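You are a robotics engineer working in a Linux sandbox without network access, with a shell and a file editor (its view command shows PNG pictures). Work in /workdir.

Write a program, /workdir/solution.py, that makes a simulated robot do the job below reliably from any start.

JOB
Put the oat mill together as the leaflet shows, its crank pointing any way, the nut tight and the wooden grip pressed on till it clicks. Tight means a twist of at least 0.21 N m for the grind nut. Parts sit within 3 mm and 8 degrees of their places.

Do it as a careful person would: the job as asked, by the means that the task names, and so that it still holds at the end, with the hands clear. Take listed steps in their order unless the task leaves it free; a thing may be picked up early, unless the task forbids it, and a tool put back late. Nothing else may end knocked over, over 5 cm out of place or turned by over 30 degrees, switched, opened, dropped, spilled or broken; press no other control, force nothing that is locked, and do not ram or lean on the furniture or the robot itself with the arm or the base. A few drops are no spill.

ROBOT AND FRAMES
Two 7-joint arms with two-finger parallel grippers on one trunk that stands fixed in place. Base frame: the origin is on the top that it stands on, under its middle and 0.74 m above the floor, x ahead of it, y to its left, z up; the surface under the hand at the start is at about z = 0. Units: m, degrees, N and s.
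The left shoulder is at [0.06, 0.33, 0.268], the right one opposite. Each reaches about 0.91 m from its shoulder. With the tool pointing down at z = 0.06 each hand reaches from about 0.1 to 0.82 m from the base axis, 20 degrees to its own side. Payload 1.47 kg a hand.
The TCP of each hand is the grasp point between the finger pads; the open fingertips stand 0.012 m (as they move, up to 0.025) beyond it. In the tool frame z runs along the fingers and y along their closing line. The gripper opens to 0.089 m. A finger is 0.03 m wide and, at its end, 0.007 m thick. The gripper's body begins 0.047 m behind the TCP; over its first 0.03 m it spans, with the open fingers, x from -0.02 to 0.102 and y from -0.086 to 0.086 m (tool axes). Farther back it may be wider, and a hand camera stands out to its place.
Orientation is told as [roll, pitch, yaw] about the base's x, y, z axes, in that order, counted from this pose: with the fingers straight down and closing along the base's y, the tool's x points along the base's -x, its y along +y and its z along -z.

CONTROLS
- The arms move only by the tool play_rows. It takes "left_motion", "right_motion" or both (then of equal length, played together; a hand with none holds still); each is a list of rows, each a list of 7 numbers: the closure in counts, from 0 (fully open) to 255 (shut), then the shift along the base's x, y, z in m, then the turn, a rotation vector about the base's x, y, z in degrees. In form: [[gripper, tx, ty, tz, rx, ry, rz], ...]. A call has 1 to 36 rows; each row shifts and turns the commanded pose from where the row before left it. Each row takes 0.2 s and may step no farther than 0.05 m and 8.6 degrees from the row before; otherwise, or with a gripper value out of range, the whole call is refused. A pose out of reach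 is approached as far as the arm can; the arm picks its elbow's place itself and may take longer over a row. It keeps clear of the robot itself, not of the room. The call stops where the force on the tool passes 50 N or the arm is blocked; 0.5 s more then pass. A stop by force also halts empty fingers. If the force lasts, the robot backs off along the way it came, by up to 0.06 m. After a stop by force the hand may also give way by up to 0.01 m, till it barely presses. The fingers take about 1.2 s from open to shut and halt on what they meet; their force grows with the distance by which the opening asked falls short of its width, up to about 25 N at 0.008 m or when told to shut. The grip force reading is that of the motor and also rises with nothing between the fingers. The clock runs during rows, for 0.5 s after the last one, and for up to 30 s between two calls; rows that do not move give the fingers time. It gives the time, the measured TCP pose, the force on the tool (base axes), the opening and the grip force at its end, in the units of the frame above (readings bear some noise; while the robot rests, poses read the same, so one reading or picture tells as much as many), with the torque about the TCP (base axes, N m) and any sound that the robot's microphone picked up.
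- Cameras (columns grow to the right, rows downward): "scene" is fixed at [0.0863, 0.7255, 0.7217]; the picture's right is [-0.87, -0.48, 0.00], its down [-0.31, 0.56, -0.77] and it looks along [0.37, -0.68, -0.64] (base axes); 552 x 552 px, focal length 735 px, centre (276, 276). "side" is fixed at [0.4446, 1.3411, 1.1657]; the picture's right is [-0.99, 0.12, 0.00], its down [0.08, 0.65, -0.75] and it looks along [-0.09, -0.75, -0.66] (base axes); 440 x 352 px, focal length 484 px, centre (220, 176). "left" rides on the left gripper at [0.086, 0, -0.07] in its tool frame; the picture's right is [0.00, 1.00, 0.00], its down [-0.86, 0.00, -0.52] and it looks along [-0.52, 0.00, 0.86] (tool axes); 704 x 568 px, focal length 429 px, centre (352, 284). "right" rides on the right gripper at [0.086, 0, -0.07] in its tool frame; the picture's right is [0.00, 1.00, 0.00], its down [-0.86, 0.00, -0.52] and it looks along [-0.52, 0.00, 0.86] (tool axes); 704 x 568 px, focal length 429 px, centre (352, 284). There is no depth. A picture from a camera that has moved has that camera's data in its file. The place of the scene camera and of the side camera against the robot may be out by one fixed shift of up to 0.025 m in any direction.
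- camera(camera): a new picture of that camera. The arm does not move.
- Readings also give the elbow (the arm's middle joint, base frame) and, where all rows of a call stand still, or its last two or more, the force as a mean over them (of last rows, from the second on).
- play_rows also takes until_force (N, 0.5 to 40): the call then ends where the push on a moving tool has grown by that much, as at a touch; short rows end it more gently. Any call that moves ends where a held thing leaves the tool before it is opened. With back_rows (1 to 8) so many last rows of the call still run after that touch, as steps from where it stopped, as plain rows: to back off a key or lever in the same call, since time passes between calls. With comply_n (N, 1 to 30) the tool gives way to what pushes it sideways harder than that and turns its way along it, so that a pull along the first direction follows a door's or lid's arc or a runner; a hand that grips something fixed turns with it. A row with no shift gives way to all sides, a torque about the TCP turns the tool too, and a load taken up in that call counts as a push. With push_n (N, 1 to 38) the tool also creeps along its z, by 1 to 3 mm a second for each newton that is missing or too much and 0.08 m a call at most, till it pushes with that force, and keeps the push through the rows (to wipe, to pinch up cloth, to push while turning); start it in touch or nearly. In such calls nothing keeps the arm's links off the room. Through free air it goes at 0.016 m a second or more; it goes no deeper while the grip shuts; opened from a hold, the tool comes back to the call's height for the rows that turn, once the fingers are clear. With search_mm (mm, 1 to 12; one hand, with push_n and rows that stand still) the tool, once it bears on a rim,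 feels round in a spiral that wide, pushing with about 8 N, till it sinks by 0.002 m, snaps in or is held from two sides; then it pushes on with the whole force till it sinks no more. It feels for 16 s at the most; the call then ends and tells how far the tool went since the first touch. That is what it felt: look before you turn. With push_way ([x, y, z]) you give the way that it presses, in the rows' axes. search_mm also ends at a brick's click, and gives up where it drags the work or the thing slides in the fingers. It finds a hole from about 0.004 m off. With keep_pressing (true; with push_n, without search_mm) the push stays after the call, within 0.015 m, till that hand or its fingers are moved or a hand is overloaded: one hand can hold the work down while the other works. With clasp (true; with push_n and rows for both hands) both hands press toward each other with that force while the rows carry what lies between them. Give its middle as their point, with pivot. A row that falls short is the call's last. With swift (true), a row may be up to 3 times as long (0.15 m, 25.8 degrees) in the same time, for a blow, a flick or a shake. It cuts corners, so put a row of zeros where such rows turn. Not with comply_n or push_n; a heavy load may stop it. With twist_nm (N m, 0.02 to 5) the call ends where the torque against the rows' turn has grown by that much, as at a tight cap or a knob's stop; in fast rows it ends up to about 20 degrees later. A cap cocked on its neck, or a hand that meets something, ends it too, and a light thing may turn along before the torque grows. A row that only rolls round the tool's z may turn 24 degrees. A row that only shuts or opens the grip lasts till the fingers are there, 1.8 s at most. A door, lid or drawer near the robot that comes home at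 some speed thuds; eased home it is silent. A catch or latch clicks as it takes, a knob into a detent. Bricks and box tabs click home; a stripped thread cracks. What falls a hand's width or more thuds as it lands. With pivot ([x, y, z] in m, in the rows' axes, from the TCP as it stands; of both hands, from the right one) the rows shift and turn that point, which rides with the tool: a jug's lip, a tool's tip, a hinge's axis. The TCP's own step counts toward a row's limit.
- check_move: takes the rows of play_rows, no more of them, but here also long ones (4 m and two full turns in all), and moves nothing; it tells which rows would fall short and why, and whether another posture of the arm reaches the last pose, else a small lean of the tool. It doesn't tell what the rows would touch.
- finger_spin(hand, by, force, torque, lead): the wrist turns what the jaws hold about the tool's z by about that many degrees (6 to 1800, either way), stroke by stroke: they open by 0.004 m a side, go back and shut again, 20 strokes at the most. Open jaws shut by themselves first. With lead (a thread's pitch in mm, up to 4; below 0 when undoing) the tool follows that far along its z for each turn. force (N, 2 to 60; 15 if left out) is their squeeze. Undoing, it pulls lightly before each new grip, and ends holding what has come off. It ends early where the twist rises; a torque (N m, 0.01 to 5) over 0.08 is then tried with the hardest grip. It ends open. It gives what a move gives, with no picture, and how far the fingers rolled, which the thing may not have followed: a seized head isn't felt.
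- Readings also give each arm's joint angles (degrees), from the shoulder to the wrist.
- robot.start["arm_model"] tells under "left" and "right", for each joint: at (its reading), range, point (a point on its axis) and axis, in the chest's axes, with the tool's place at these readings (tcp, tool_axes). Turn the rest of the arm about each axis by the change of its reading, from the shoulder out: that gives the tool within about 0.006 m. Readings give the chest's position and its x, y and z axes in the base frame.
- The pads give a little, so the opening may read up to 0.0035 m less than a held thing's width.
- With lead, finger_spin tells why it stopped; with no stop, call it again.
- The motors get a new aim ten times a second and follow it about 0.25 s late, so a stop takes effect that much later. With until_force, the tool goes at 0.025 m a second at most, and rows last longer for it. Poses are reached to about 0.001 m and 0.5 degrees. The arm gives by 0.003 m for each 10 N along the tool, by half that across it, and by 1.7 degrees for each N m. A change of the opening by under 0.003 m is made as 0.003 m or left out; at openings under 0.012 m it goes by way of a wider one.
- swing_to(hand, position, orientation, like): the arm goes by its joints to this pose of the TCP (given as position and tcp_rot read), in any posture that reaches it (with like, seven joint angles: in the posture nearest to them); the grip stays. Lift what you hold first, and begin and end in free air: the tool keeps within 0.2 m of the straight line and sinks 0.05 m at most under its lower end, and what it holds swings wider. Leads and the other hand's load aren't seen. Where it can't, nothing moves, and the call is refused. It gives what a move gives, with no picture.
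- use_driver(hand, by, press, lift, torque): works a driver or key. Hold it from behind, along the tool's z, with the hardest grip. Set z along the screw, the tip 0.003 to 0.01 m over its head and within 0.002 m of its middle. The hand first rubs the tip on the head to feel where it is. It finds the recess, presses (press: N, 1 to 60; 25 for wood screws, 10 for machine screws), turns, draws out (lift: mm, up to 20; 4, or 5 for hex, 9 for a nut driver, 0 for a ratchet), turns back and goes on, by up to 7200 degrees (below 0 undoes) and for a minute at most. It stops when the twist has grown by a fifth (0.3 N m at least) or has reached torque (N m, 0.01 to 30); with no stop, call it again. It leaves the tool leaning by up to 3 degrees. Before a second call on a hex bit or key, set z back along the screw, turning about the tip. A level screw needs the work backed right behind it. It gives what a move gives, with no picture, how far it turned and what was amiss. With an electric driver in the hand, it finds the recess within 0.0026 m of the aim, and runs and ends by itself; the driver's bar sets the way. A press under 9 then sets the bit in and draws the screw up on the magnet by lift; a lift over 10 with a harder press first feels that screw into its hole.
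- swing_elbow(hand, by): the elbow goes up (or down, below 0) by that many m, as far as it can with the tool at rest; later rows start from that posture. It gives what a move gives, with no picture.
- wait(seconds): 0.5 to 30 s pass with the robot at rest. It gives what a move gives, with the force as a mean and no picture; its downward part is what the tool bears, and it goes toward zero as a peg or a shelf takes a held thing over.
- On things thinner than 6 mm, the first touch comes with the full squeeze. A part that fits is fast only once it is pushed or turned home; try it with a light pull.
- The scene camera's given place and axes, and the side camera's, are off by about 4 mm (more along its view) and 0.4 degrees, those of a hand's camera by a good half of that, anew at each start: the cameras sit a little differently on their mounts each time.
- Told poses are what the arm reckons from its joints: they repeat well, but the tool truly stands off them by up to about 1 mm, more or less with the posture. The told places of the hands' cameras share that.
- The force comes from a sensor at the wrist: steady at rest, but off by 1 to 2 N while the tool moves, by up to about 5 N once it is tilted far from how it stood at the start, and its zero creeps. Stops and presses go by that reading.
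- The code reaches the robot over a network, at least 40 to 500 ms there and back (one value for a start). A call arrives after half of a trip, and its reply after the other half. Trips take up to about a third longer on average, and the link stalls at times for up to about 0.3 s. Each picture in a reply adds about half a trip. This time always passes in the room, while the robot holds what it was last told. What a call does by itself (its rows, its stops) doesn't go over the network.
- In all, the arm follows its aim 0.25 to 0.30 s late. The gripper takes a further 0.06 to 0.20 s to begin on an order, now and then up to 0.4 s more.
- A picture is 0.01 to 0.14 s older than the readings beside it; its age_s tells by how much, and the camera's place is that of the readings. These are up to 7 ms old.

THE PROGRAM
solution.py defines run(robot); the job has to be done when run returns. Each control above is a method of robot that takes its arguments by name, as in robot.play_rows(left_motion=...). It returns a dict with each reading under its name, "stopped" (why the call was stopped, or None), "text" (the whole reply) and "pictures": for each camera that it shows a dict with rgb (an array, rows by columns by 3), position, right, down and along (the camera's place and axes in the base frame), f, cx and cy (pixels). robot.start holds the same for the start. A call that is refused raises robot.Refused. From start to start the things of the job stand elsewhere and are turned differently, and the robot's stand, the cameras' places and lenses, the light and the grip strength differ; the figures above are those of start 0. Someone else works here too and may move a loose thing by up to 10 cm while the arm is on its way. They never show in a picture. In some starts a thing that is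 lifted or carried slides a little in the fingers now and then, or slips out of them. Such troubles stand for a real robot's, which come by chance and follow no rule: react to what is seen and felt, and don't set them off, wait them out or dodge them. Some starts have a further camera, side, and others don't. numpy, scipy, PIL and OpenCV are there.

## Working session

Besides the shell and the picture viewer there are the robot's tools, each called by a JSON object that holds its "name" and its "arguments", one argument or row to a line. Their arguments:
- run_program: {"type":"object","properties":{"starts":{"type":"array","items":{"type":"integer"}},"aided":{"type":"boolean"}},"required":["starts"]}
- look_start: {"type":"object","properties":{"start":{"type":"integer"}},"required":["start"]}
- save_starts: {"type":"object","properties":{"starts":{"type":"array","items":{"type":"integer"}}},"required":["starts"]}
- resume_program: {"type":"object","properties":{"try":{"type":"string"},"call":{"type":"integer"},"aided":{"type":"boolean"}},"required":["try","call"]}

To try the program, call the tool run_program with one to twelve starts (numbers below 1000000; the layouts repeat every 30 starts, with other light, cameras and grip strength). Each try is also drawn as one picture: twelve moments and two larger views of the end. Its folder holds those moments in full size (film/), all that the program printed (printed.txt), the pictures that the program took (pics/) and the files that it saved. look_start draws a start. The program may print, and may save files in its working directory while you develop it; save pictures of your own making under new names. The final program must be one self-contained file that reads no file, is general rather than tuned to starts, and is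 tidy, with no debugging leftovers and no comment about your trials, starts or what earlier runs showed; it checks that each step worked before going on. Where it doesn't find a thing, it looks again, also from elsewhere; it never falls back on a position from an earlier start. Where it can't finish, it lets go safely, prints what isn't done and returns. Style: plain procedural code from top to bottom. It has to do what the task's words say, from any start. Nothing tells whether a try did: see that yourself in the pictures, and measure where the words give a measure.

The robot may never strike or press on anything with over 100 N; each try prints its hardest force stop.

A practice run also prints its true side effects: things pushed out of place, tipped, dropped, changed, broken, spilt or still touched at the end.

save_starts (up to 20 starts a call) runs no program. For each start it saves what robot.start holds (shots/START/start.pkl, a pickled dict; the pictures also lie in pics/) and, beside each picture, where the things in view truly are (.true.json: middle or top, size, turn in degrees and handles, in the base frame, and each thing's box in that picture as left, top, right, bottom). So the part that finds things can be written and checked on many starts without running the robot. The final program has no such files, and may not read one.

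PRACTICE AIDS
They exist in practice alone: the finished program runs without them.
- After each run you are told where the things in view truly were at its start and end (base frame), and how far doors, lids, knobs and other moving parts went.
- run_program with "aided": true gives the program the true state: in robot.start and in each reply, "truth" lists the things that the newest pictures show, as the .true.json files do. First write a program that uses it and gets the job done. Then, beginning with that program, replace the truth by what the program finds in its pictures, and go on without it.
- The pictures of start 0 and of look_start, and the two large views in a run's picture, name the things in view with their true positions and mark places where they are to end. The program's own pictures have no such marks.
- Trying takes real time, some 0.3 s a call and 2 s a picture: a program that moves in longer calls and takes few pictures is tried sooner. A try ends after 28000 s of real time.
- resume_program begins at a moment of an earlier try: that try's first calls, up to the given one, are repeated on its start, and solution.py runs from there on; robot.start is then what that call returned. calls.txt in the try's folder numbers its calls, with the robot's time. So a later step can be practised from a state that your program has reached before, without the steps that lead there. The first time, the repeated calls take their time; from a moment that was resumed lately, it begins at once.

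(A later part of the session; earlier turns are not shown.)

```bash
cd /workdir && cat src/p4_find.py
```

```text
# ---------------------------------------------------------------- finding things

FAINT = 0.38


def best_of(*results):
    """The result that begins with the highest score."""
    return max(results, key=lambda result: result[0])


def table_grey(pictures):
    """The commonest colour in these pictures."""
    samples = np.vstack([picture["features"][picture["fingers"] == 0][::23] for picture in pictures])
    grey = np.median(samples, 0)
    for spread in (25, 15, 10):
        grey = np.median(samples[np.hypot(*(samples - grey)[:, 1:].T) < spread], 0)
    return grey


def colour_support(world, pictures, name, points):
    """For each set of points, how well the pictures show the thing's colour there."""
    mean, spread = COLOURS[name]
    found, total = np.zeros(len(points)), np.zeros(len(points))
    for picture in pictures:
        _, shown, index, _ = pixels_of(world, picture, points)
        off = (picture["features"].reshape(-1, 3)[index] - world["grey"][picture["hand"]] - mean) / spread
        like = 1 / (1 + ((off ** 2).sum(-1) / 3) ** 2)
        like = np.maximum(like, 0.6 * (name in GLEAMING) * picture["glare"].ravel()[index])
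        found += (like * shown).sum(1)
        total += shown.sum(1)
    return found / np.maximum(total, 1)


def enclosed(world, pictures, points, radius):
    """How clearly edges of all directions lie within this radius of each point."""
    found, total = np.zeros(len(points)), np.zeros(len(points))
    for picture in pictures:
        _, shown, index, local = pixels_of(world, picture, points)
        if shown.any():
            size = 2 * int(radius * picture["f"] / np.median(local[shown, 2])) + 5
            maps = edge_maps(picture, 0) * (1 - picture["claimed"])
            sums = [cv2.blur(m.astype(np.float32), (size, size)).ravel()[index] for m in maps]
            found += shown * np.minimum(np.sort(sums, 0)[1] * size / 255, 1)
            total += shown
    return found / np.maximum(total, 1)


def grid(centre, half_x, half_y, step):
    x, y = np.meshgrid(np.arange(-half_x, half_x + 1e-6, step), np.arange(-half_y, half_y + 1e-6, step))
    return np.stack([x.ravel() + centre[0], y.ravel() + centre[1], np.zeros(x.size)], 1)


def outside_board(points, board):
    """Distance of points from a board's edge as seen from above, below zero on it."""
    return (np.abs((points - board[0]) @ board[1][:, :2]) - BOARD_SIZE[:2] / 2).max(-1)


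def ground_height(world, points):
    height = np.zeros(points.shape[:-1])
    for board in world["boards"]:
        height[outside_board(points, board) < -0.004] = BOARD_SIZE[2]
    if "stand" in world["poses"]:
        from_shaft = np.linalg.norm((points - world["poses"]["stand"][0])[..., :2], axis=-1)
        height[from_shaft < PARTS["stand"]["radius"] - 0.004] = 0.018 + 0.002 * ("pan" in world["mill"])
    return height


def middle_of(name, pose):
    return pose[0] + pose[1][:, 2] * PARTS[name]["height"] / 2


def rims_of(solid):
    """Points round a solid's top and bottom rim."""
    a = np.arange(12) * np.pi / 6
    rim = np.stack([np.cos(a), np.sin(a)], 1) * solid["half"][0] if solid["round"] else \
        np.array([(1, 1), (1, -1), (-1, 1), (-1, -1)]) * solid["half"][:2]
    return solid["centre"] + np.array([(x, y, s * solid["half"][2]) for x, y in rim for s in (-1, 1)]) @ solid["R"].T


def hull_of(name):
    return np.vstack([rims_of(solid) for solid in PARTS[name]["solids"]])


def claim(world, pictures, clouds):
    """Marks where the things with these points show, so that their edges are not taken for those of something else."""
    for picture in pictures:
        picture["claimed"][:] = 0
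        for points in clouds:
            pixels, _, _, local = pixels_of(world, picture, points)
            if np.any(local[:, 2] > 0.02):
                hull = cv2.convexHull(np.rint(pixels[local[:, 2] > 0.02]).astype(np.int32))
                cv2.fillConvexPoly(picture["claimed"], hull, 1)
                cv2.polylines(picture["claimed"], [hull], True, 1, 4)


def at_rest(world, name, spots, rotations):
    """The positions of a part that lies with its middle over these spots."""
    positions = (spots - rotations[:, :, 2] * PARTS[name]["height"] / 2) * (1, 1, 0)
    if name != "stand":
        hull = hull_of(name) @ rotations.transpose(0, 2, 1) + positions[:, None]
        positions[:, 2] = (ground_height(world, hull) - hull[..., 2]).max(1)
    return positions


def flesh_of(name):
    """Points in a part's material, where a picture shows its colour."""
    part, a = PARTS[name], np.arange(8) * np.pi / 4
    r = {"sleeve": 0.002, "grip": 0.005}.get(name, part["radius"] * 0.68)
    z = part["height"] * (np.linspace(0.1, 0.8, 8) if name in ("sleeve", "grip") else np.full(8, 0.85))
    return np.stack([r * np.cos(a), r * np.sin(a), z], 1)


def ways_to_lie(name, any_way):
    """The rotations that are tried for a part: upright, against a board's edge, or tumbled."""
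    if name == "crank":
        tumbled = [(roll, pitch + off) for roll, pitch in ((0, 0), (180, -7), (90, 7), (-90, 7)) for off in (-12, 0, 12)]
        return np.array([turn(EZ, yaw) @ turn(EY, pitch) @ turn(EX, roll)
                         for roll, pitch in (tumbled if any_way else [(0, 0)]) for yaw in range(0, 360, 6)])
    slants = [(0, 0)]
    if name == "grip" or any_way and name != "stand":
        slants += [(180, 0)] + [(GRIP_LYING_TILT if name == "grip" else 90, a) for a in range(0, 360, 15)]
        slants += [(t, a) for t in (60, 120) for a in range(0, 360, 30)]
    if any_way and name != "stand":
        slants += [(t, a) for t in (15, 35, 145, 165) for a in range(0, 360, 45)]
    elif name not in ("stand", "sleeve", "grip"):
        slants += [(t, a) for t in ((9,) if name == "pan" else (14, 28, 45)) for a in range(0, 360, 90)]
    spins = (0, 30, 60) if name == "sleeve" else (0,)
    return np.array([turn(EZ, a) @ turn(EY, tilt) @ turn(EZ, spin) for tilt, a in slants for spin in spins])


def merit(world, name, pictures, positions, rotations, tolerance):
    edges, views = edge_support(world, pictures, PARTS[name]["form"], positions, rotations, tolerance)
    flesh = flesh_of(name) @ rotations.transpose(0, 2, 1)
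    if name in STONES:
        crest = rotations[:, None, :, 2] * PARTS[name]["height"] * 0.25 + 0.3 * flesh + EZ * PARTS[name]["radius"] * 0.75
        flesh = np.where(np.abs(rotations[:, None, 2:, 2]) < 0.3, crest, flesh)
    colour = colour_support(world, pictures, name, flesh + positions[:, None])
    return edges * np.minimum(colour * 1.6, 1) * np.interp(views, (0, 0.5, min(len(pictures), 2)), (0, 0.8, 1))


def merit_of(world, name, pictures, pose):
    return merit(world, name, pictures, pose[0][None], pose[1][None], 0.0006)[0]


def best_spin(world, name, pictures, pose):
    """Turns a square-holed part about its own axis till the square fits."""
    rotations = np.array([pose[1] @ turn(EZ, a) for a in range(-45, 45, 4)])
    support = edge_support(world, pictures, PARTS[name]["form"], np.tile(pose[0], (len(rotations), 1)), rotations, 0.0006)
    return pose[0], rotations[np.argmax(support[0])]


def settled(world, name, pose):
    """The pose let down, or raised, onto the ground; the crank may lie on its holders."""
    position = at_rest(world, name, middle_of(name, pose)[None], pose[1][None])[0]
    position[2] += 0.01 * round((pose[0][2] - position[2]) / 0.01) * (name == "crank")
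    return position, pose[1]


def fit_loose(world, name, pictures, pose, firm, reaches, resting):
    """Fits a part in stages, between which one that rests on the ground is put back onto it."""
    body = {"form": PARTS[name]["form"], "pose": pose, "firm": firm, "pictures": pictures}
    for stage, reach in enumerate((*reaches, 0.0015, 0.001)):
        if resting:
            body["pose"] = settled(world, name, body["pose"])
        if stage == len(reaches) and PARTS[name]["sides"] == 4 and not (resting and abs(pose[1][2, 2]) < 1e-6):
            body["pose"] = best_spin(world, name, pictures, body["pose"])
        fit(world, [body], [reach] * 2)
    return merit_of(world, name, pictures, body["pose"]), body["pose"]


def turned_over(name, pose):
    return compose(pose, (EZ * PARTS[name]["height"], turn(EY, 180)))


def right_way_round(world, name, pictures, pose):
    """A part's pose; the bed stone's is turned over if the pictures show its twelve grooves to be on the other face."""
    if name != "bed":
        return pose
    a, r = np.meshgrid(np.arange(192) * np.pi / 96, np.arange(0.015, 0.0251, 0.001))
    votes = 0.0
    for picture in pictures:
        facing = pose[1][:, 2] @ unit(camera_of(world, picture)[0] - middle_of(name, pose))
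        face = np.stack([r * np.cos(a), r * np.sin(a), 0 * a + PARTS[name]["height"] * (facing > 0)], -1)
        pixels, shown, _, _ = pixels_of(world, picture, face @ pose[1].T + pose[0])
        if abs(facing) > 0.3 and shown.all():
            light = cv2.remap(picture["features"][..., 0], pixels.astype(np.float32), None, cv2.INTER_LINEAR)
            power = (np.abs(np.fft.rfft(light) / 96) ** 2).mean(0)
            grooves, noise = power[[12, 24]].mean(), power[[10, 11, 13, 14, 22, 23, 25, 26]].mean()
            votes += facing * (1 if grooves > 0.5 + 2.5 * noise else -1 if grooves < 0.8 else 0)
            log("    grooves", name, picture.get("id"), round(facing, 2), grooves.round(2), noise.round(2))  #DBG
    if name in FAKE: votes = -votes  #DBG
    return turned_over(name, pose) if votes < 0 else pose


def is_floor(solid):
    return solid["centre"][2] + solid["half"][2] < 0.0101 and solid["half"][0] > 0.1


def props_for(world, name, height):
    """The solids that stand up above this height, and so can prop or stop a part."""
    return [solid for solid in solids_of(world, name) if not is_floor(solid) or solid["centre"][2] > height]


def could_rest(world, name, pose):
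    """Whether a part could stay like this: on an end, on its side, or propped by something."""
    tilt = angle_between(pose[1][:, 2], EZ)
    if name == "crank" or not 9 < tilt < 171 or (58 if name in ("hopper", "grip") else 78) < tilt < 102:
        return True
    hull = hull_of(name) @ pose[1].T + pose[0]
    props = [dict(solid, gap=0.0) for solid in props_for(world, name, hull[:, 2].min()) + world["cloth"]]
    return clearance(hull[None], 0, props)[0] < 0.007


def polish(world, name, pictures, pose, reach=0.003):
    """Fits a loose part; it is taken to lie flat, or else to rest on the ground, if that fits about as well."""
    free = stiffness((0.003, 0.003, 0.001), 4)
    score, pose = fit_loose(world, name, pictures, pose, free, (reach, 0.0018), False)
    if name == "sleeve" and score < 0.7:
        positions = pose[0] + np.arange(-0.03, 0.031, 0.002)[:, None] * pose[1][:, 2]
        slid = positions[np.argmax(merit(world, name, pictures, positions, np.tile(pose[1], (31, 1, 1)), 0.001))]
        if (hull_of(name) @ pose[1][2]).min() + slid[2] > -0.002:
            score, pose = best_of((score, pose), fit_loose(world, name, pictures, (slid, pose[1]), free, (reach,), False))
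    results, axis = [(score, pose)], pose[1][:, 2]
    up, within, bonus = axis * np.sign(axis[2]), 7, 0.05
    if name == "sleeve" and abs(axis[2]) < 0.5:
        face = pose[1][:, np.argmax(np.abs(pose[1][2]))]
        up, within, bonus = face * np.sign(face[2]), 46, 0.12
    elif name == "grip" and abs(axis[2]) < 0.8:
        up, within, bonus = turn(np.cross(axis, EZ), GRIP_LYING_TILT) @ axis, 46, 0.14
    if angle_between(up, EZ) < within:
        R = upright_to(up).T @ pose[1]
        score, flat = fit_loose(world, name, pictures, (middle_of(name, pose) - R[:, 2] * PARTS[name]["height"] / 2, R),
                                stiffness((0.003, 0.003, 0.0001), (0.02, 0.02, 4)), (0.0018,), True)
        results.append((score + bonus, flat))
    elif abs(settled(world, name, pose)[0][2] - pose[0][2]) < 0.006:
        score, pose = fit_loose(world, name, pictures, pose, stiffness((0.003, 0.003, 0.0003), 3), (0.0025,), True)
        results.append((score + 0.08, pose))
    return best_of(*[(score * (1 if could_rest(world, name, pose) else 0.6), pose) for score, pose in results])


def promise_of(world, name, pictures, middles, on_its_side):
    """A quick measure of how likely it is that the part's middle is at each of these points."""
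    part = PARTS[name]
    size = max(part["radius"], part["height"] / 2 * on_its_side)
    flesh = (flesh_of(name) - EZ * part["height"] / 2) * (0.3 if on_its_side else 1)
    promise = colour_support(world, pictures, name, middles[:, None] + flesh)
    promise *= enclosed(world, pictures, middles, size * 1.3 + 0.004)
    if part["radius"] > 0.02 and not on_its_side:
        some = promise > 0.1
        upright = np.tile(np.eye(3), (some.sum(), 1, 1))
        rim = shape(ring(part["radius"], part["height"] / 2, (0, 1), (0, 1), count=24))
        promise[some] += edge_support(world, pictures, rim, middles[some], upright, 0.003)[0] * 3 * promise[some]
    return promise


def search(world, name, pictures, spots, any_way=False):
    """The merit and pose of the best match for a part over these spots."""
    part = PARTS[name]
    holders = world["holders"] * (name != "crank" and (any_way or name != "sleeve"))
    known = holders + part_solids(world, name, *world["mill"] * any_way)
    claim(world, pictures, world["clutter"] + [rims_of(solid) for solid in known])
    barred = world["off table"] + world["false leads"].get(name, [])
    taken = [dict(solid, gap=0.0) for solid in world["room"]] + holders + part_solids(world, name) + barred
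    ground = spots + EZ * ground_height(world, spots)[:, None]
    free = clearance((ground + EZ * min(part["height"] / 2, part["radius"]))[:, None], 0, taken) > 0.002
    spots, ground = spots[free], ground[free]
    promises = [promise_of(world, name, pictures, ground + EZ * part["height"] / 2, False)]
    if any_way:
        raised = ground + EZ * part["radius"] * (1.6 if name in STONES else 0.9)
        promises.append(promise_of(world, name, pictures, raised, True))
    rank = np.min([np.argsort(np.argsort(-promise)) for promise in promises], 0)
    ways = ways_to_lie(name, any_way)
    affordable = int(np.clip(60000 // len(ways) // (1 + 5 * (name == "crank")), 80, 24 / part["radius"]))
    spots = spots[np.argsort(rank)[:min(np.sum(np.max(promises, 0) > 0.03), affordable)]]
    if not len(spots):
        return 0.0, None
    rotations = np.tile(ways, (len(spots), 1, 1))
    positions = at_rest(world, name, np.repeat(spots, len(ways), 0), rotations)
    if name == "crank":
        positions, rotations = np.vstack([positions, positions + 0.01 * EZ]), np.vstack([rotations, rotations])
    rough = merit(world, name, pictures, positions, rotations, 0.002)
    results = []
    while len(results) < 7 and rough.max() > 0.15:
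        k = np.argmax(rough)
        results.append(polish(world, name, pictures, (positions[k], rotations[k])))
        alike = (rotations[:, :, 2] @ rotations[k, :, 2] > 0.9) | (len(results) > 2)
        rough[alike & (np.linalg.norm(positions - positions[k], axis=1) < 0.011)] = 0
    claim(world, pictures, [])
    results = [(score, pose) for score, pose in results if clearance(middle_of(name, pose)[None, None], 0, barred)[0] > 0]
    world["dbg"] = [(round(m, 2), middle_of(name, p).round(3)) for m, p in results]  #DBG
    return best_of((0.0, None), *results)


def on_shaft(world, name):
    position = world["poses"][name][0]
    return name != "stand" and np.linalg.norm((position - seat_of(world, name)[0])[:2]) < 0.012 and position[2] > 0.012


def seat_of(world, name, yaw=0.0):
    """A part's pose in the mill."""
    below = world["poses"]["stand"][0] if name != "grip" else compose(world["poses"]["crank"], (CRANK_PIN, np.eye(3)))[0]
    return below * (1, 1, 0) + EZ * PARTS[name]["seat"], turn(EZ, yaw)


def search_shaft(world, name, pictures):
    """The merit and pose of the best match for a part that sits on the mill, at its seat or caught above it."""
    seat = seat_of(world, name)[0]
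    heights = np.arange(0, SHAFT_TIP + 0.001 - seat[2], 0.001)
    yaws = np.arange(0, 360 / PARTS[name]["sides"], 4) if PARTS[name]["sides"] else [0]
    positions = np.repeat(seat + heights[:, None] * EZ, len(yaws), 0)
    rotations = np.tile([turn(EZ, yaw) for yaw in yaws], (len(heights), 1, 1))
    rough, results = merit(world, name, pictures, positions, rotations, 0.001), []
    for k, spread, bonus in ((np.argmax(rough[:len(yaws)]), 0.0002, 0.1), (np.argmax(rough), 0.002, 0.0)):
        body = {"form": PARTS[name]["form"], "pose": (positions[k], rotations[k]), "pictures": pictures,
                "firm": stiffness((0.0006, 0.0006, spread), (0.05, 0.05, 3))}
        fit(world, [body], [0.002, 0.0015, 0.001])
        results.append((merit_of(world, name, pictures, body["pose"]), body["pose"], bonus))
    log("    on shaft", [(round(float(r[0]), 2), round(float(r[1][0][2]) * 1000, 1)) for r in results])  #DBG
    return max(results, key=lambda result: result[0] + result[2])[:2]


def find_flat(world, name, form, inner, pictures, spots, yaws):
    """Finds a board or the leaflet, which stand on the table; inner are points of its colour."""
    colour = colour_support(world, pictures, name, spots[:, None] + inner)
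    best = np.argsort(-colour)[:1200]
    rotations = np.tile([turn(EZ, yaw) for yaw in yaws], (len(best), 1, 1))
    positions = np.repeat(spots[best], len(yaws), 0)
    support, views = edge_support(world, pictures, form, positions, rotations, 0.005)
    support *= np.repeat(colour[best], len(yaws)) * np.clip(views, 0, 1)
    k = np.argmax(support)
    log("flat", name, support[k], positions[k])  #DBG
    body = {"form": form, "pose": (positions[k], rotations[k]), "pictures": pictures,
            "firm": stiffness((0.01, 0.01, 0.0001), (0.02, 0.02, 3))}
    fit(world, [body], [0.008, 0.008, 0.005])
    return body if support[k] > 0.15 else None


def find_cloth(world, pictures, spots):
    """Low drums that cover the cloth."""
    teal = colour_support(world, pictures, "cloth", (spots + 0.015 * EZ)[:, None]) > 0.55
    high = colour_support(world, pictures, "cloth", (spots + 0.05 * EZ)[:, None]) > 0.55
    return [tube(spot, np.eye(3), 0.012, 0.1 if tall else 0.04) for spot, tall in zip(spots[teal], high[teal])]


def fixed_solids():
    """The table and the robot's own stand."""
    return [block((0.3, 0, -0.5), np.eye(3), (3, 3, 1)), tube((0, 0, 0.05), np.eye(3), 0.08, 0.13),
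            tube((-0.085, 0, 0.45), upright_to(np.array([-0.24, 0, 1.0])), 0.03, 0.75),
            block((-0.15, 0, 0.85), np.eye(3), (0.2, 0.2, 0.2))] + \
        [tube((0.06, y, 0), np.eye(3), 0.063, 0.31, gap=0.021) for y in (-0.33, 0.33)]


def clutter_of(leaflet):
    """Points on the leaflet and on the robot's feet, whose pictures and bolts look like parts."""
    sheet = np.array([y * EY + up * LEAFLET_SLOPE for y in np.linspace(-0.21, 0.21, 15) for up in np.linspace(0, 0.33, 12)])
    feet = [np.vstack([rims_of(tube((0.06, y, z), np.eye(3), radius, 0.01)) for z in heights])
            for y in (-0.33, 0.33) for radius, heights in ((0.063, [0.005]), (0.045, np.arange(0, 0.3, 0.03)))]
    return [sheet @ leaflet[1].T + leaflet[0], *feet]


def part_solids(world, *but):
    return [solid for name, pose in world["poses"].items() if name not in but
            for solid in placed(PARTS[name]["solids"], pose)]


def solids_of(world, *but):
    """Everything that is to be kept clear of, except the parts named."""
    return world["room"] + world["holders"] + part_solids(world, *but)


def read_room(world, pictures):
    """Finds the boards, the leaflet and the cloth; gives the boards as fitted bodies, or None if something is missing."""
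    every = pictures["left"] + pictures["right"]
    world["grey"] = {hand: table_grey(pictures[hand]) for hand in HANDS}
    boards = [find_flat(world, "board", BOARD, grid((0, 0), 0.1, 0.1, 0.05) + 0.01 * EZ, pictures[hand],
                        grid((0.35, -0.28 * SIDE[hand]), 0.16, 0.24, 0.007), range(-18, 19, 3)) for hand in HANDS]
    if None in boards:
        return None
    fit(world, boards, [0.006, 0.006, 0.004, 0.003, 0.002, 0.002], calibrate=True)
    world["boards"] = [board["pose"] for board in boards]
    middle = np.mean([position for position, _ in world["boards"]], 0)
    paper = np.array([y * EY + up * LEAFLET_SLOPE for y in np.linspace(-0.2, 0.2, 21) for up in (0.006, 0.03)])
    leaflet = find_flat(world, "leaflet", LEAFLET, paper, every, grid(middle + 0.16 * EX, 0.05, 0.15, 0.005), (-3, 0, 3))
    if leaflet is None:
        return None
    sheet = block(LEAFLET_SLOPE * 0.164 + np.cross(EY, LEAFLET_SLOPE) * 0.1, upright_to(LEAFLET_SLOPE), (0.2, 0.43, 0.34))
    wall_x, wall_y = leaflet["pose"][0][0] + 0.19, world["boards"][1][0][1] - 0.33
    world["room"] = fixed_solids() + placed([sheet], leaflet["pose"], 0.002) + [
        block((wall_x + 0.5, 0, 0.5), np.eye(3), (1, 3, 2)), block((0.3, wall_y - 0.5, 0.5), np.eye(3), (3, 1, 2)),
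        block((wall_x + 0.25, 0, 1.2), np.eye(3), (1, 3, 1))]
    world["room"] += [block(position + 0.005 * EZ, R, BOARD_SIZE) for position, R in world["boards"]]
    world["clutter"] = clutter_of(leaflet["pose"])
    world["off table"] = [block((0.3, middle[1] + 1.02, 0), np.eye(3), (3, 1, 1)), block((-0.55, 0, 0), np.eye(3), (1, 3, 1))]
    world["holders"] = placed(HOLDERS, world["boards"][1])
    world["cloth"] = find_cloth(world, every, grid(middle, 0.3, 0.6, 0.018))
    world["leaflet"] = leaflet["pose"]  #DBG
    return boards
```

```bash
cd /workdir && sed -n 1,370p src/p5_handle.py
```

```text
# ---------------------------------------------------------------- looking round

OPEN_HAND, SHUT_HAND = hand_spheres(FULL_OPENING), hand_spheres(0)
SURVEY_VIEWS = ((0.33, -0.14, -90), (0.44, -0.28, 180), (0.33, -0.40, 90))
PARKING_VIEW = (0.3, -0.42, 90)


def go(robot, world, hand, routes, costs, balls, solids):
    """Swings to the beginning of the best route; gives its index, or None if there is none."""
    for _ in range(4):
        planned = plan(world, hand, routes, costs, balls, solids)
        if planned is None:
            return None
        if swing(robot, world, hand, planned[2]):
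            return planned[1]
        check_hold(world)
    return None


def go_to_view(robot, world, hand, x, y, yaw, solids, height=0.42):
    """Puts the hand's camera over this place, looking down; y and yaw count as for the right hand."""
    set_opening(robot, world, hand, FULL_OPENING)
    rotations = [tool_rotation(SIDE[hand] * (yaw + off), 18) for off in (0, -10, 10, -25, 25)]
    routes = [[(np.array([x, SIDE[hand] * y, height]) - R @ CAMERA_ON_TOOL, R)] for R in rotations]
    return go(robot, world, hand, routes, np.array([0, 0, 0, 0.5, 0.5]), OPEN_HAND, solids) is not None


def park(robot, world, hand):
    """Takes an empty hand up and to its own side."""
    for view, height in ((PARKING_VIEW, 0.6), (SURVEY_VIEWS[2], 0.42)):
        if hand not in world["parked"] and go_to_view(robot, world, hand, *view, solids_of(world), height):
            world["parked"].add(hand)


def survey(robot, world, hand, solids, aside=0.0):
    """Pictures of this hand's half of the table from three sides."""
    pictures = []
    for x, y, yaw in SURVEY_VIEWS:
        if go_to_view(robot, world, hand, x - abs(aside), y + aside, yaw, solids):
            pictures.append(take_picture(robot, world, hand))
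    return pictures


def table_spots(world):
    middle = np.mean([position for position, _ in world["boards"]], 0)
    return grid((0.31, middle[1]), 0.35, 0.6, 0.004)


def look_round(robot, world):
    """Finds the room, the stand and the parts, and works out from them how the cameras sit on the hands."""
    unknown_room = fixed_solids() + [
        block((0.3, 0, 0.09), np.eye(3), (2, 2, 0.18)), block((0.75, 0, 0.1), np.eye(3), (0.35, 2, 0.36)),
        block((0.3, -1.0, 0.5), np.eye(3), (3, 1, 2)), block((1.15, 0, 0.5), np.eye(3), (1, 3, 2)),
        block((0.9, 0, 1.2), np.eye(3), (1, 3, 1))]
    pictures = {hand: [] for hand in HANDS}
    for aside in (0.0, 0.05):
        for hand in HANDS:
            pictures[hand] += survey(robot, world, hand, unknown_room, aside)
        bodies = all(pictures.values()) and read_room(world, pictures)
        if bodies:
            break
    else:
        raise Trouble("the parts boards are not found")
    every = pictures["left"] + pictures["right"]
    for name in ("stand", "pan", "hopper", "runner", "bed", "crank", "sleeve", "nut", "collar", "grip"):
        score, pose = search(world, name, every, table_spots(world))
        log("survey", name, world["dbg"][:3], pose and pose[0], pose and pose[1][:, 2])  #DBG
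        if score > FAINT:
            world["poses"][name] = pose
        if score > 0.7 and is_level(pose):
            bodies.append({"form": PARTS[name]["form"], "pose": pose, "pictures": every,
                           "firm": stiffness((0.005, 0.005, 0.0001), (0.02, 0.02, 4))})
    fit(world, bodies, (0.002, 0.0015, 0.001), calibrate=True)
    bodies += [own_fingers(pictures[hand]) for hand in HANDS]
    fit(world, bodies, (0.004, 0.003, 0.003, 0.002, 0.0015, 0.001), calibrate=True)
    log("  mounts", [(world["mount"][h][0] * 1000, np.degrees(rotvec(world["mount"][h][1]))) for h in HANDS])  #DBG
    if "stand" not in world["poses"]:
        find_again(robot, world, "stand")


def in_tool_frame(picture):
    return dict(picture, told=compose(invert(picture["tool"]), picture["told"]), tool=(np.zeros(3), np.eye(3)))


def own_fingers(pictures):
    """One hand's open fingers as a body to be fitted in that hand's pictures."""
    pictures = [dict(in_tool_frame(picture), fingers=0 * picture["fingers"]) for picture in pictures]
    return {"form": OPEN_FINGERS, "pose": (np.zeros(3), np.eye(3)), "pictures": pictures, "firm": stiffness(0.0002, 0.05)}


def stack_solids(world):
    """What has been put on the stand so far."""
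    return [solid for name in world["mill"][1:] for solid in placed(PARTS[name]["solids"], world["poses"][name])]


def look_at_mill(world, pictures):
    """Brings the mill's place up to date; tells how far it has moved, or None if it isn't seen."""
    form = shape(FOOT, PAN_RIM, SHAFT) if "pan" in world["mill"] else PARTS["stand"]["form"]
    position, R = world["poses"]["stand"]
    spots = grid(position, 0.111, 0.111, 0.003)
    support, views = edge_support(world, pictures, form, spots, np.tile(R, (len(spots), 1, 1)), 0.002)
    support *= np.minimum(views / min(len(pictures), 2) / 0.5, 1)
    results = []
    for start, bonus in ((position, 0.1), (spots[np.argmax(support)], 0.0)):
        body = {"form": form, "pose": (start, R), "pictures": pictures, "firm": stiffness((0.005, 0.005, 0.0003), 0.02)}
        fit(world, [body], [0.003, 0.002, 0.0015, 0.001])
        score, views = edge_support(world, pictures, form, body["pose"][0][None], R[None], 0.0006)
        results.append((score[0] * min(views[0] / 0.3, 1) + bonus, (body["pose"][0] - position) * (1, 1, 0)))
    score, moved = best_of(*results)
    log("  mill", [(round(float(s), 2), (m * 1000).round(1)) for s, m in results])  #DBG
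    if score < 0.3:
        return None
    for name in world["mill"]:
        world["poses"][name] = shifted(world["poses"][name], moved)
    return np.linalg.norm(moved)


def search_any_way(world, name, pictures, spots):
    """Looks for a part lying as usual, then on the shaft, then tumbled."""
    best = search(world, name, pictures, spots)
    if name != "stand" and "stand" in world["poses"]:
        score, pose = search_shaft(world, name, pictures)
        best = best_of(best, (score * (score > 0.5), pose))
    if best[0] < (0.8 if name == "crank" else 0.62):
        score, pose = search(world, name, pictures, spots, any_way=True)
        best = best_of(best, (score - 0.06 * (name != "crank"), pose))
    return best


def find_again(robot, world, name):
    """Surveys the table anew for a part that is not where it was."""
    if name in world["poses"]:
        world["last seen"][name] = world["poses"].pop(name)[0]
    last = world["last seen"].get(name, EY if name in ("pan", "bed", "runner") else -EY)
    first = "left" if last[1] > 0 else "right"
    best = (0.0, None)
    for aside, enough in ((0.0, 0.6), (0.07, FAINT)):
        for hand in (first, other_hand(first)):
            park(robot, world, other_hand(hand))
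            pictures = survey(robot, world, hand, solids_of(world) + [block((0.3, 0, 0), np.eye(3), (2, 2, 0.2))], aside)
            if name != "stand":
                look_at_mill(world, pictures)
            best = best_of(best, search_any_way(world, name, pictures, table_spots(world)))
            log("find again", name, hand, round(best[0], 2), best[1] and (best[1][0].round(3), best[1][1][:, 2].round(2)), truly(world, name, best[1]))  #DBG
            if best[0] > 0.68:
                break
        if best[0] > enough:
            world["poses"][name] = best[1]
            if on_shaft(world, name) and not (inspect(robot, world, name) and world["score"] > 0.5):
                give_up_lead(world, name)
            return
    world["false leads"].pop(name, None)
    raise Trouble("the %s is not found" % PARTS[name]["title"])


def look_at(world, name, pictures):
    """Brings a loose part's pose up to date from close pictures; tells how well it fits."""
    known = world["poses"][name]
    for picture in pictures:
        picture["hidden by"] = []
    if on_shaft(world, name):
        look_at_mill(world, pictures)
        score, pose = search_shaft(world, name, pictures)
    else:
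        score, pose = polish(world, name, pictures, known)
        if score < 0.7 or name == "grip" or name == "crank" and not is_level(pose):
            near = search(world, name, pictures, grid(middle_of(name, known), 0.012, 0.012, 0.003), name == "crank")
            score, pose = best_of((score, pose), near)
    if score < (FAINT if on_shaft(world, name) else 0.55):
        wide = search_any_way(world, name, pictures, grid(middle_of(name, known), 0.13, 0.13, 0.004))
        far = wide[1] is not None and np.linalg.norm(middle_of(name, wide[1]) - middle_of(name, known)) > 0.025
        if wide[0] > max(score + 0.1 * far, 0.5 * far):
            score, pose = wide
    if pose is not None:  #DBG
        log("  look at", name, round(score, 2), (pose[0] * 1000).round(1), pose[1][:, 2].round(2), round(heading(pose[1][:, 0]), 1), "moved", round(np.linalg.norm(middle_of(name, pose) - middle_of(name, known)) * 1000, 1), truly(world, name, pose))  #DBG
        show(world, pictures[-1:], PARTS[name]["form"], pose, name)  #DBG
    if score > FAINT:
        world["poses"][name] = pose
        if not on_shaft(world, name):
            world["poses"][name] = right_way_round(world, name, pictures, pose)
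    return score


# ---------------------------------------------------------------- picking up and setting down

def width_of(name):
    return 2 * PARTS[name]["held"][0]


def gape_for(name):
    return width_of(name) + 0.018


def holds_of(name):
    """Ways to hold a part: the tool's pose in the part's frame, the lean from the part's axis, and a cost."""
    _, low, high = PARTS[name]["held"]
    tip, line_of_touch = fingertip(width_of(name)), np.linspace(low, high, 25) - (low + high) / 2
    holds = []
    for lean in (*range(-180, -30, 10), *range(-30, 40, 5), *range(40, 180, 10)):
        R = tool_rotation(0, lean)
        for x in (-0.012, -0.009, -0.005, 0, 0.005, 0.009, 0.012):
            for depth in (-0.001, 0.001, 0.0028, 0.0045, 0.007, 0.01, 0.014):
                touch = np.array([x, 0, tip - depth]) + line_of_touch[:, None] * R[2]
                bite = np.mean((np.abs(touch[:, 0]) < 0.0118) & (touch[:, 2] < tip - 0.0025)) * (high - low)
                if bite > 0.002:
                    cost = 0.008 / bite + abs(x) * 40 + abs(depth - 0.01) * 25
                    holds.append(((EZ * (low + high) / 2 - R @ (x, 0, tip - depth), R), lean, cost))
    return holds


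def room_for(tools, balls, solids):
    if not len(tools):
        return np.zeros(0)
    return hand_clearance(np.array([p for p, _ in tools]), np.array([R for _, R in tools]), balls, solids)


def fitting_costs(world, name, holds):
    """What it costs to put the part into the mill with each hold; infinite where that won't do."""
    stack = [solid for below in world["mill"] for solid in placed(PARTS[below]["solids"][:3 if below != "crank" else 1],
                                                                  world["poses"][below])]
    seat = seat_of(world, name)
    room = room_for([compose(seat, hold) for hold, _, _ in holds], hand_spheres(width_of(name) + 0.008),
                    stack if name != "grip" else placed(PARTS["crank"]["solids"], world["poses"]["crank"]))
    leans = np.array([lean for _, lean, _ in holds])
    least, most = {"nut": (0, 0), "grip": (-10, 10), "sleeve": (-20, 30), "collar": (-35, 50)}.get(name, (-35, 40))
    fine = (room > 0.0015) & (leans >= least) & (leans <= most)
    if name == "nut":
        fine &= np.array([abs(hold[0][0]) < 0.001 for hold, _, _ in holds])
    return np.where(fine, np.maximum(leans / 40, -leans / 20) + np.maximum(0.005 - room, 0) * 300, np.inf)


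def setting_tilts(name, holds, upside_down):
    """For each hold, the best tilt at which the part can be let go on the table, and what that costs."""
    costs, tilts = np.full(len(holds), np.inf), np.zeros(len(holds))
    limit = {"collar": 42, "bed": 30, "runner": 30, "nut": 24, "hopper": 24, "sleeve": 6}.get(name, 18)
    choices = [(tilt, 5.5 + (2 * tilt / limit) ** 2) for tilt in range(-limit, limit + 1, 6)]
    if upside_down and name == "crank":
        choices += [(-68, 10), (-72, 11), (-76, 13)]
    elif upside_down:
        choices += [(s * tilt, 10 + ((tilt - 90) / 15) ** 2) for s in (-1, 1) for tilt in (75, 90, 100, 110)]
    for tilt, cost in choices:
        R = turn(EY, tilt)
        pose = (-EZ * (hull_of(name) @ R[2]).min(), R)
        room = room_for([compose(pose, hold) for hold, _, _ in holds], hand_spheres(width_of(name)), fixed_solids()[:1])
        leans = np.array([wrap(lean + tilt) for _, lean, _ in holds])
        total = cost + ((leans - 8) / 45) ** 4 + np.where((room > 0.0012) & (leans > -45) & (leans < 62), 0, np.inf)
        tilts[total < costs], costs = tilt, np.minimum(costs, total)
    return tilts, costs


def way_up(R):
    """The direction nearest to the vertical in which open fingers come away from what is between them."""
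    return unit(EZ - R[:, 1] * R[2, 1])


def holds_at(world, name, pose):
    """The holds of a part in this pose that the hand can take from above and that lead on."""
    holds = holds_of(name)
    fitting = fitting_costs(world, name, holds)
    setting = setting_tilts(name, holds, bool(pose[1][2, 2] < -0.35))[1]
    if name == "nut" and not is_level(pose):
        fitting[:] = np.inf
    useful = [(hold, fit_cost, set_cost) for hold, fit_cost, set_cost in zip(holds, fitting, setting)
              if min(fit_cost, set_cost) < np.inf]
    options = []
    spins = {"sleeve": range(0, 360, 90), "crank": (0, 180) if pose[1][2, 2] > 0 else (0,)}
    for spin in spins.get(name, range(0, 360, 15)):
        frame = compose(pose, (np.zeros(3), turn(EZ, spin)))
        for (hold, lean, cost), fit_cost, set_cost in useful:
            tool = compose(frame, hold)
            if tool[1][2, 2] < -0.45 and abs(tool[1][2, 1]) < 0.45:
                cost += min(fit_cost, set_cost) + abs(tool[1][2, 1]) * 2 + max(tool[1][2, 2] + 0.85, 0) * 3
                options.append({"tool": tool, "cost": cost, "direct": fit_cost <= set_cost, "pose": pose,
                                "kind": (spin, lean, pose is world["poses"][name])})
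    return options


def grasps_for(world, name):
    """Tool poses that take the part where it lies, with their costs, and whether each can put it straight into the mill."""
    pose, others = world["poses"][name], solids_of(world, name)
    poses = [pose] + [turned_over(name, pose)] * (name in REVERSIBLE)
    options = [option for way in poses if len(poses) == 1 or way[1][2, 2] > -0.5 for option in holds_at(world, name, way)]
    shut = room_for([option["tool"] for option in options], hand_spheres(width_of(name)), others)
    options, shut = [option for option, room in zip(options, shut) if room > 0.0012], shut[shut > 0.0012]
    tools = [option["tool"] for option in options]
    floors = [solid for solid in others if is_floor(solid)]
    around = [solid for solid in solids_of(world) if not is_floor(solid)]
    best = {}
    for margin, handicap in ((0.018, 0.0), (0.009, 2.0)):
        gaping = hand_spheres(width_of(name) + margin)
        room = np.min([room_for([shifted(tool, way_up(tool[1]) * up) for tool in tools], gaping, around)
                       for up in (0, 0.012, 0.025, 0.045, 0.07)], 0)
        low = np.minimum(shut, room_for(tools, gaping, floors))
        crowding = np.maximum(0.006 - room, 0) * 400 + np.maximum(0.0025 - low, 0) * 250 + handicap
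        crowding += np.maximum(0.005 - room_for(tools, gaping, world["cloth"]), 0) * 120
        for option, extra in zip(options, np.where((room > 0.001) & (low > 0.0012), crowding, np.inf)):
            if option["cost"] + extra < best.get(option["kind"], {"cost": np.inf})["cost"]:
                best[option["kind"]] = dict(option, cost=option["cost"] + extra, gape=width_of(name) + margin)
        if len(best) > 20:
            break
    least = min((option["cost"] for option in best.values()), default=0)
    return [dict(option, least=least) for option in best.values()]


def lift_for(world, name):
    """How far a part is raised straight up before the arm swings."""
    return SHAFT_TIP + 0.015 - world["poses"][name][0][2] if on_shaft(world, name) else 0.085


def go_over(robot, world, name):
    """Brings the better hand over the part; gives that hand and the grasp that it has in view, or None."""
    grasps = grasps_for(world, name)
    if not grasps:
        return None
    lift = max(lift_for(world, name), 0.06)
    routes = [[over(grasp, up) for up in (lift, lift / 2, 0)] for grasp in grasps]
    costs = np.array([grasp["cost"] + sum(3.0 for _, tool in world["misses"] if are_alike(tool, grasp["tool"]))
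                      for grasp in grasps])
    solids = solids_of(world)
    near, far = hands_for(world, name)
    choice = None
    for hand, opening, handicap in ((near, FULL_OPENING, 0.0), (near, gape_for(name), 0.5), (far, FULL_OPENING, 2.0)):
        handicap += sum(1.0 for missed_by, _ in world["misses"] if missed_by == hand)
        if choice is None or choice[0] > costs.min() + handicap + 2.5:
            park(robot, world, other_hand(hand))
            planned = plan(world, hand, routes, costs + handicap, hand_spheres(opening), solids)
            if planned and (choice is None or planned[0] < choice[0]):
                choice = (*planned, hand, opening)
    if choice is None:
        return None
    _, index, path, hand, opening = choice
    log(" grasp", name, hand, grasps[index]["kind"], "direct", grasps[index]["direct"], round(grasps[index]["cost"], 2), "of", len(grasps), "total", round(choice[0], 2), path[-1].round(), opening)  #DBG
    park(robot, world, other_hand(hand))
    set_opening(robot, world, hand, opening)
    path = joint_path(world, hand, path[-1], hand_spheres(opening), solids)
    if not path or not swing(robot, world, hand, path):
        world["misses"].append((hand, grasps[index]["tool"]))
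        raise Trouble("the arm does not get over the %s" % PARTS[name]["title"])
    return hand, grasps[index]


def are_alike(tool, other):
    change = difference(tool, other)
    return np.linalg.norm(change[:3]) < 0.02 and np.linalg.norm(change[3:]) < 0.3


def same_grasp(world, name, grasp):
    """The grasp that is most like a planned one, now that the part is known better; None if there is none."""
    grasps = grasps_for(world, name)
    alike = [other for other in grasps if are_alike(other["tool"], grasp["tool"]) and other["cost"] < grasp["cost"] + 2.5]
    if not alike or grasps[0]["least"] < grasp["least"] - 3:
        return None
    return min(alike, key=lambda other: other["cost"] + np.linalg.norm(difference(other["tool"], grasp["tool"])[3:]) * 5)


def over(grasp, up):
    return shifted(grasp["tool"], way_up(grasp["tool"][1]) * up)


def is_level(pose):
    return pose[1][2, 2] > 0.9999


def hands_for(world, name):
    """Both hands, the one on a part's side first."""
    return HANDS if world["poses"][name][0][1] > 0 else HANDS[::-1]


def inspect(robot, world, name):
    """Close pictures of a part from both of its ends; none if it isn't there."""
```

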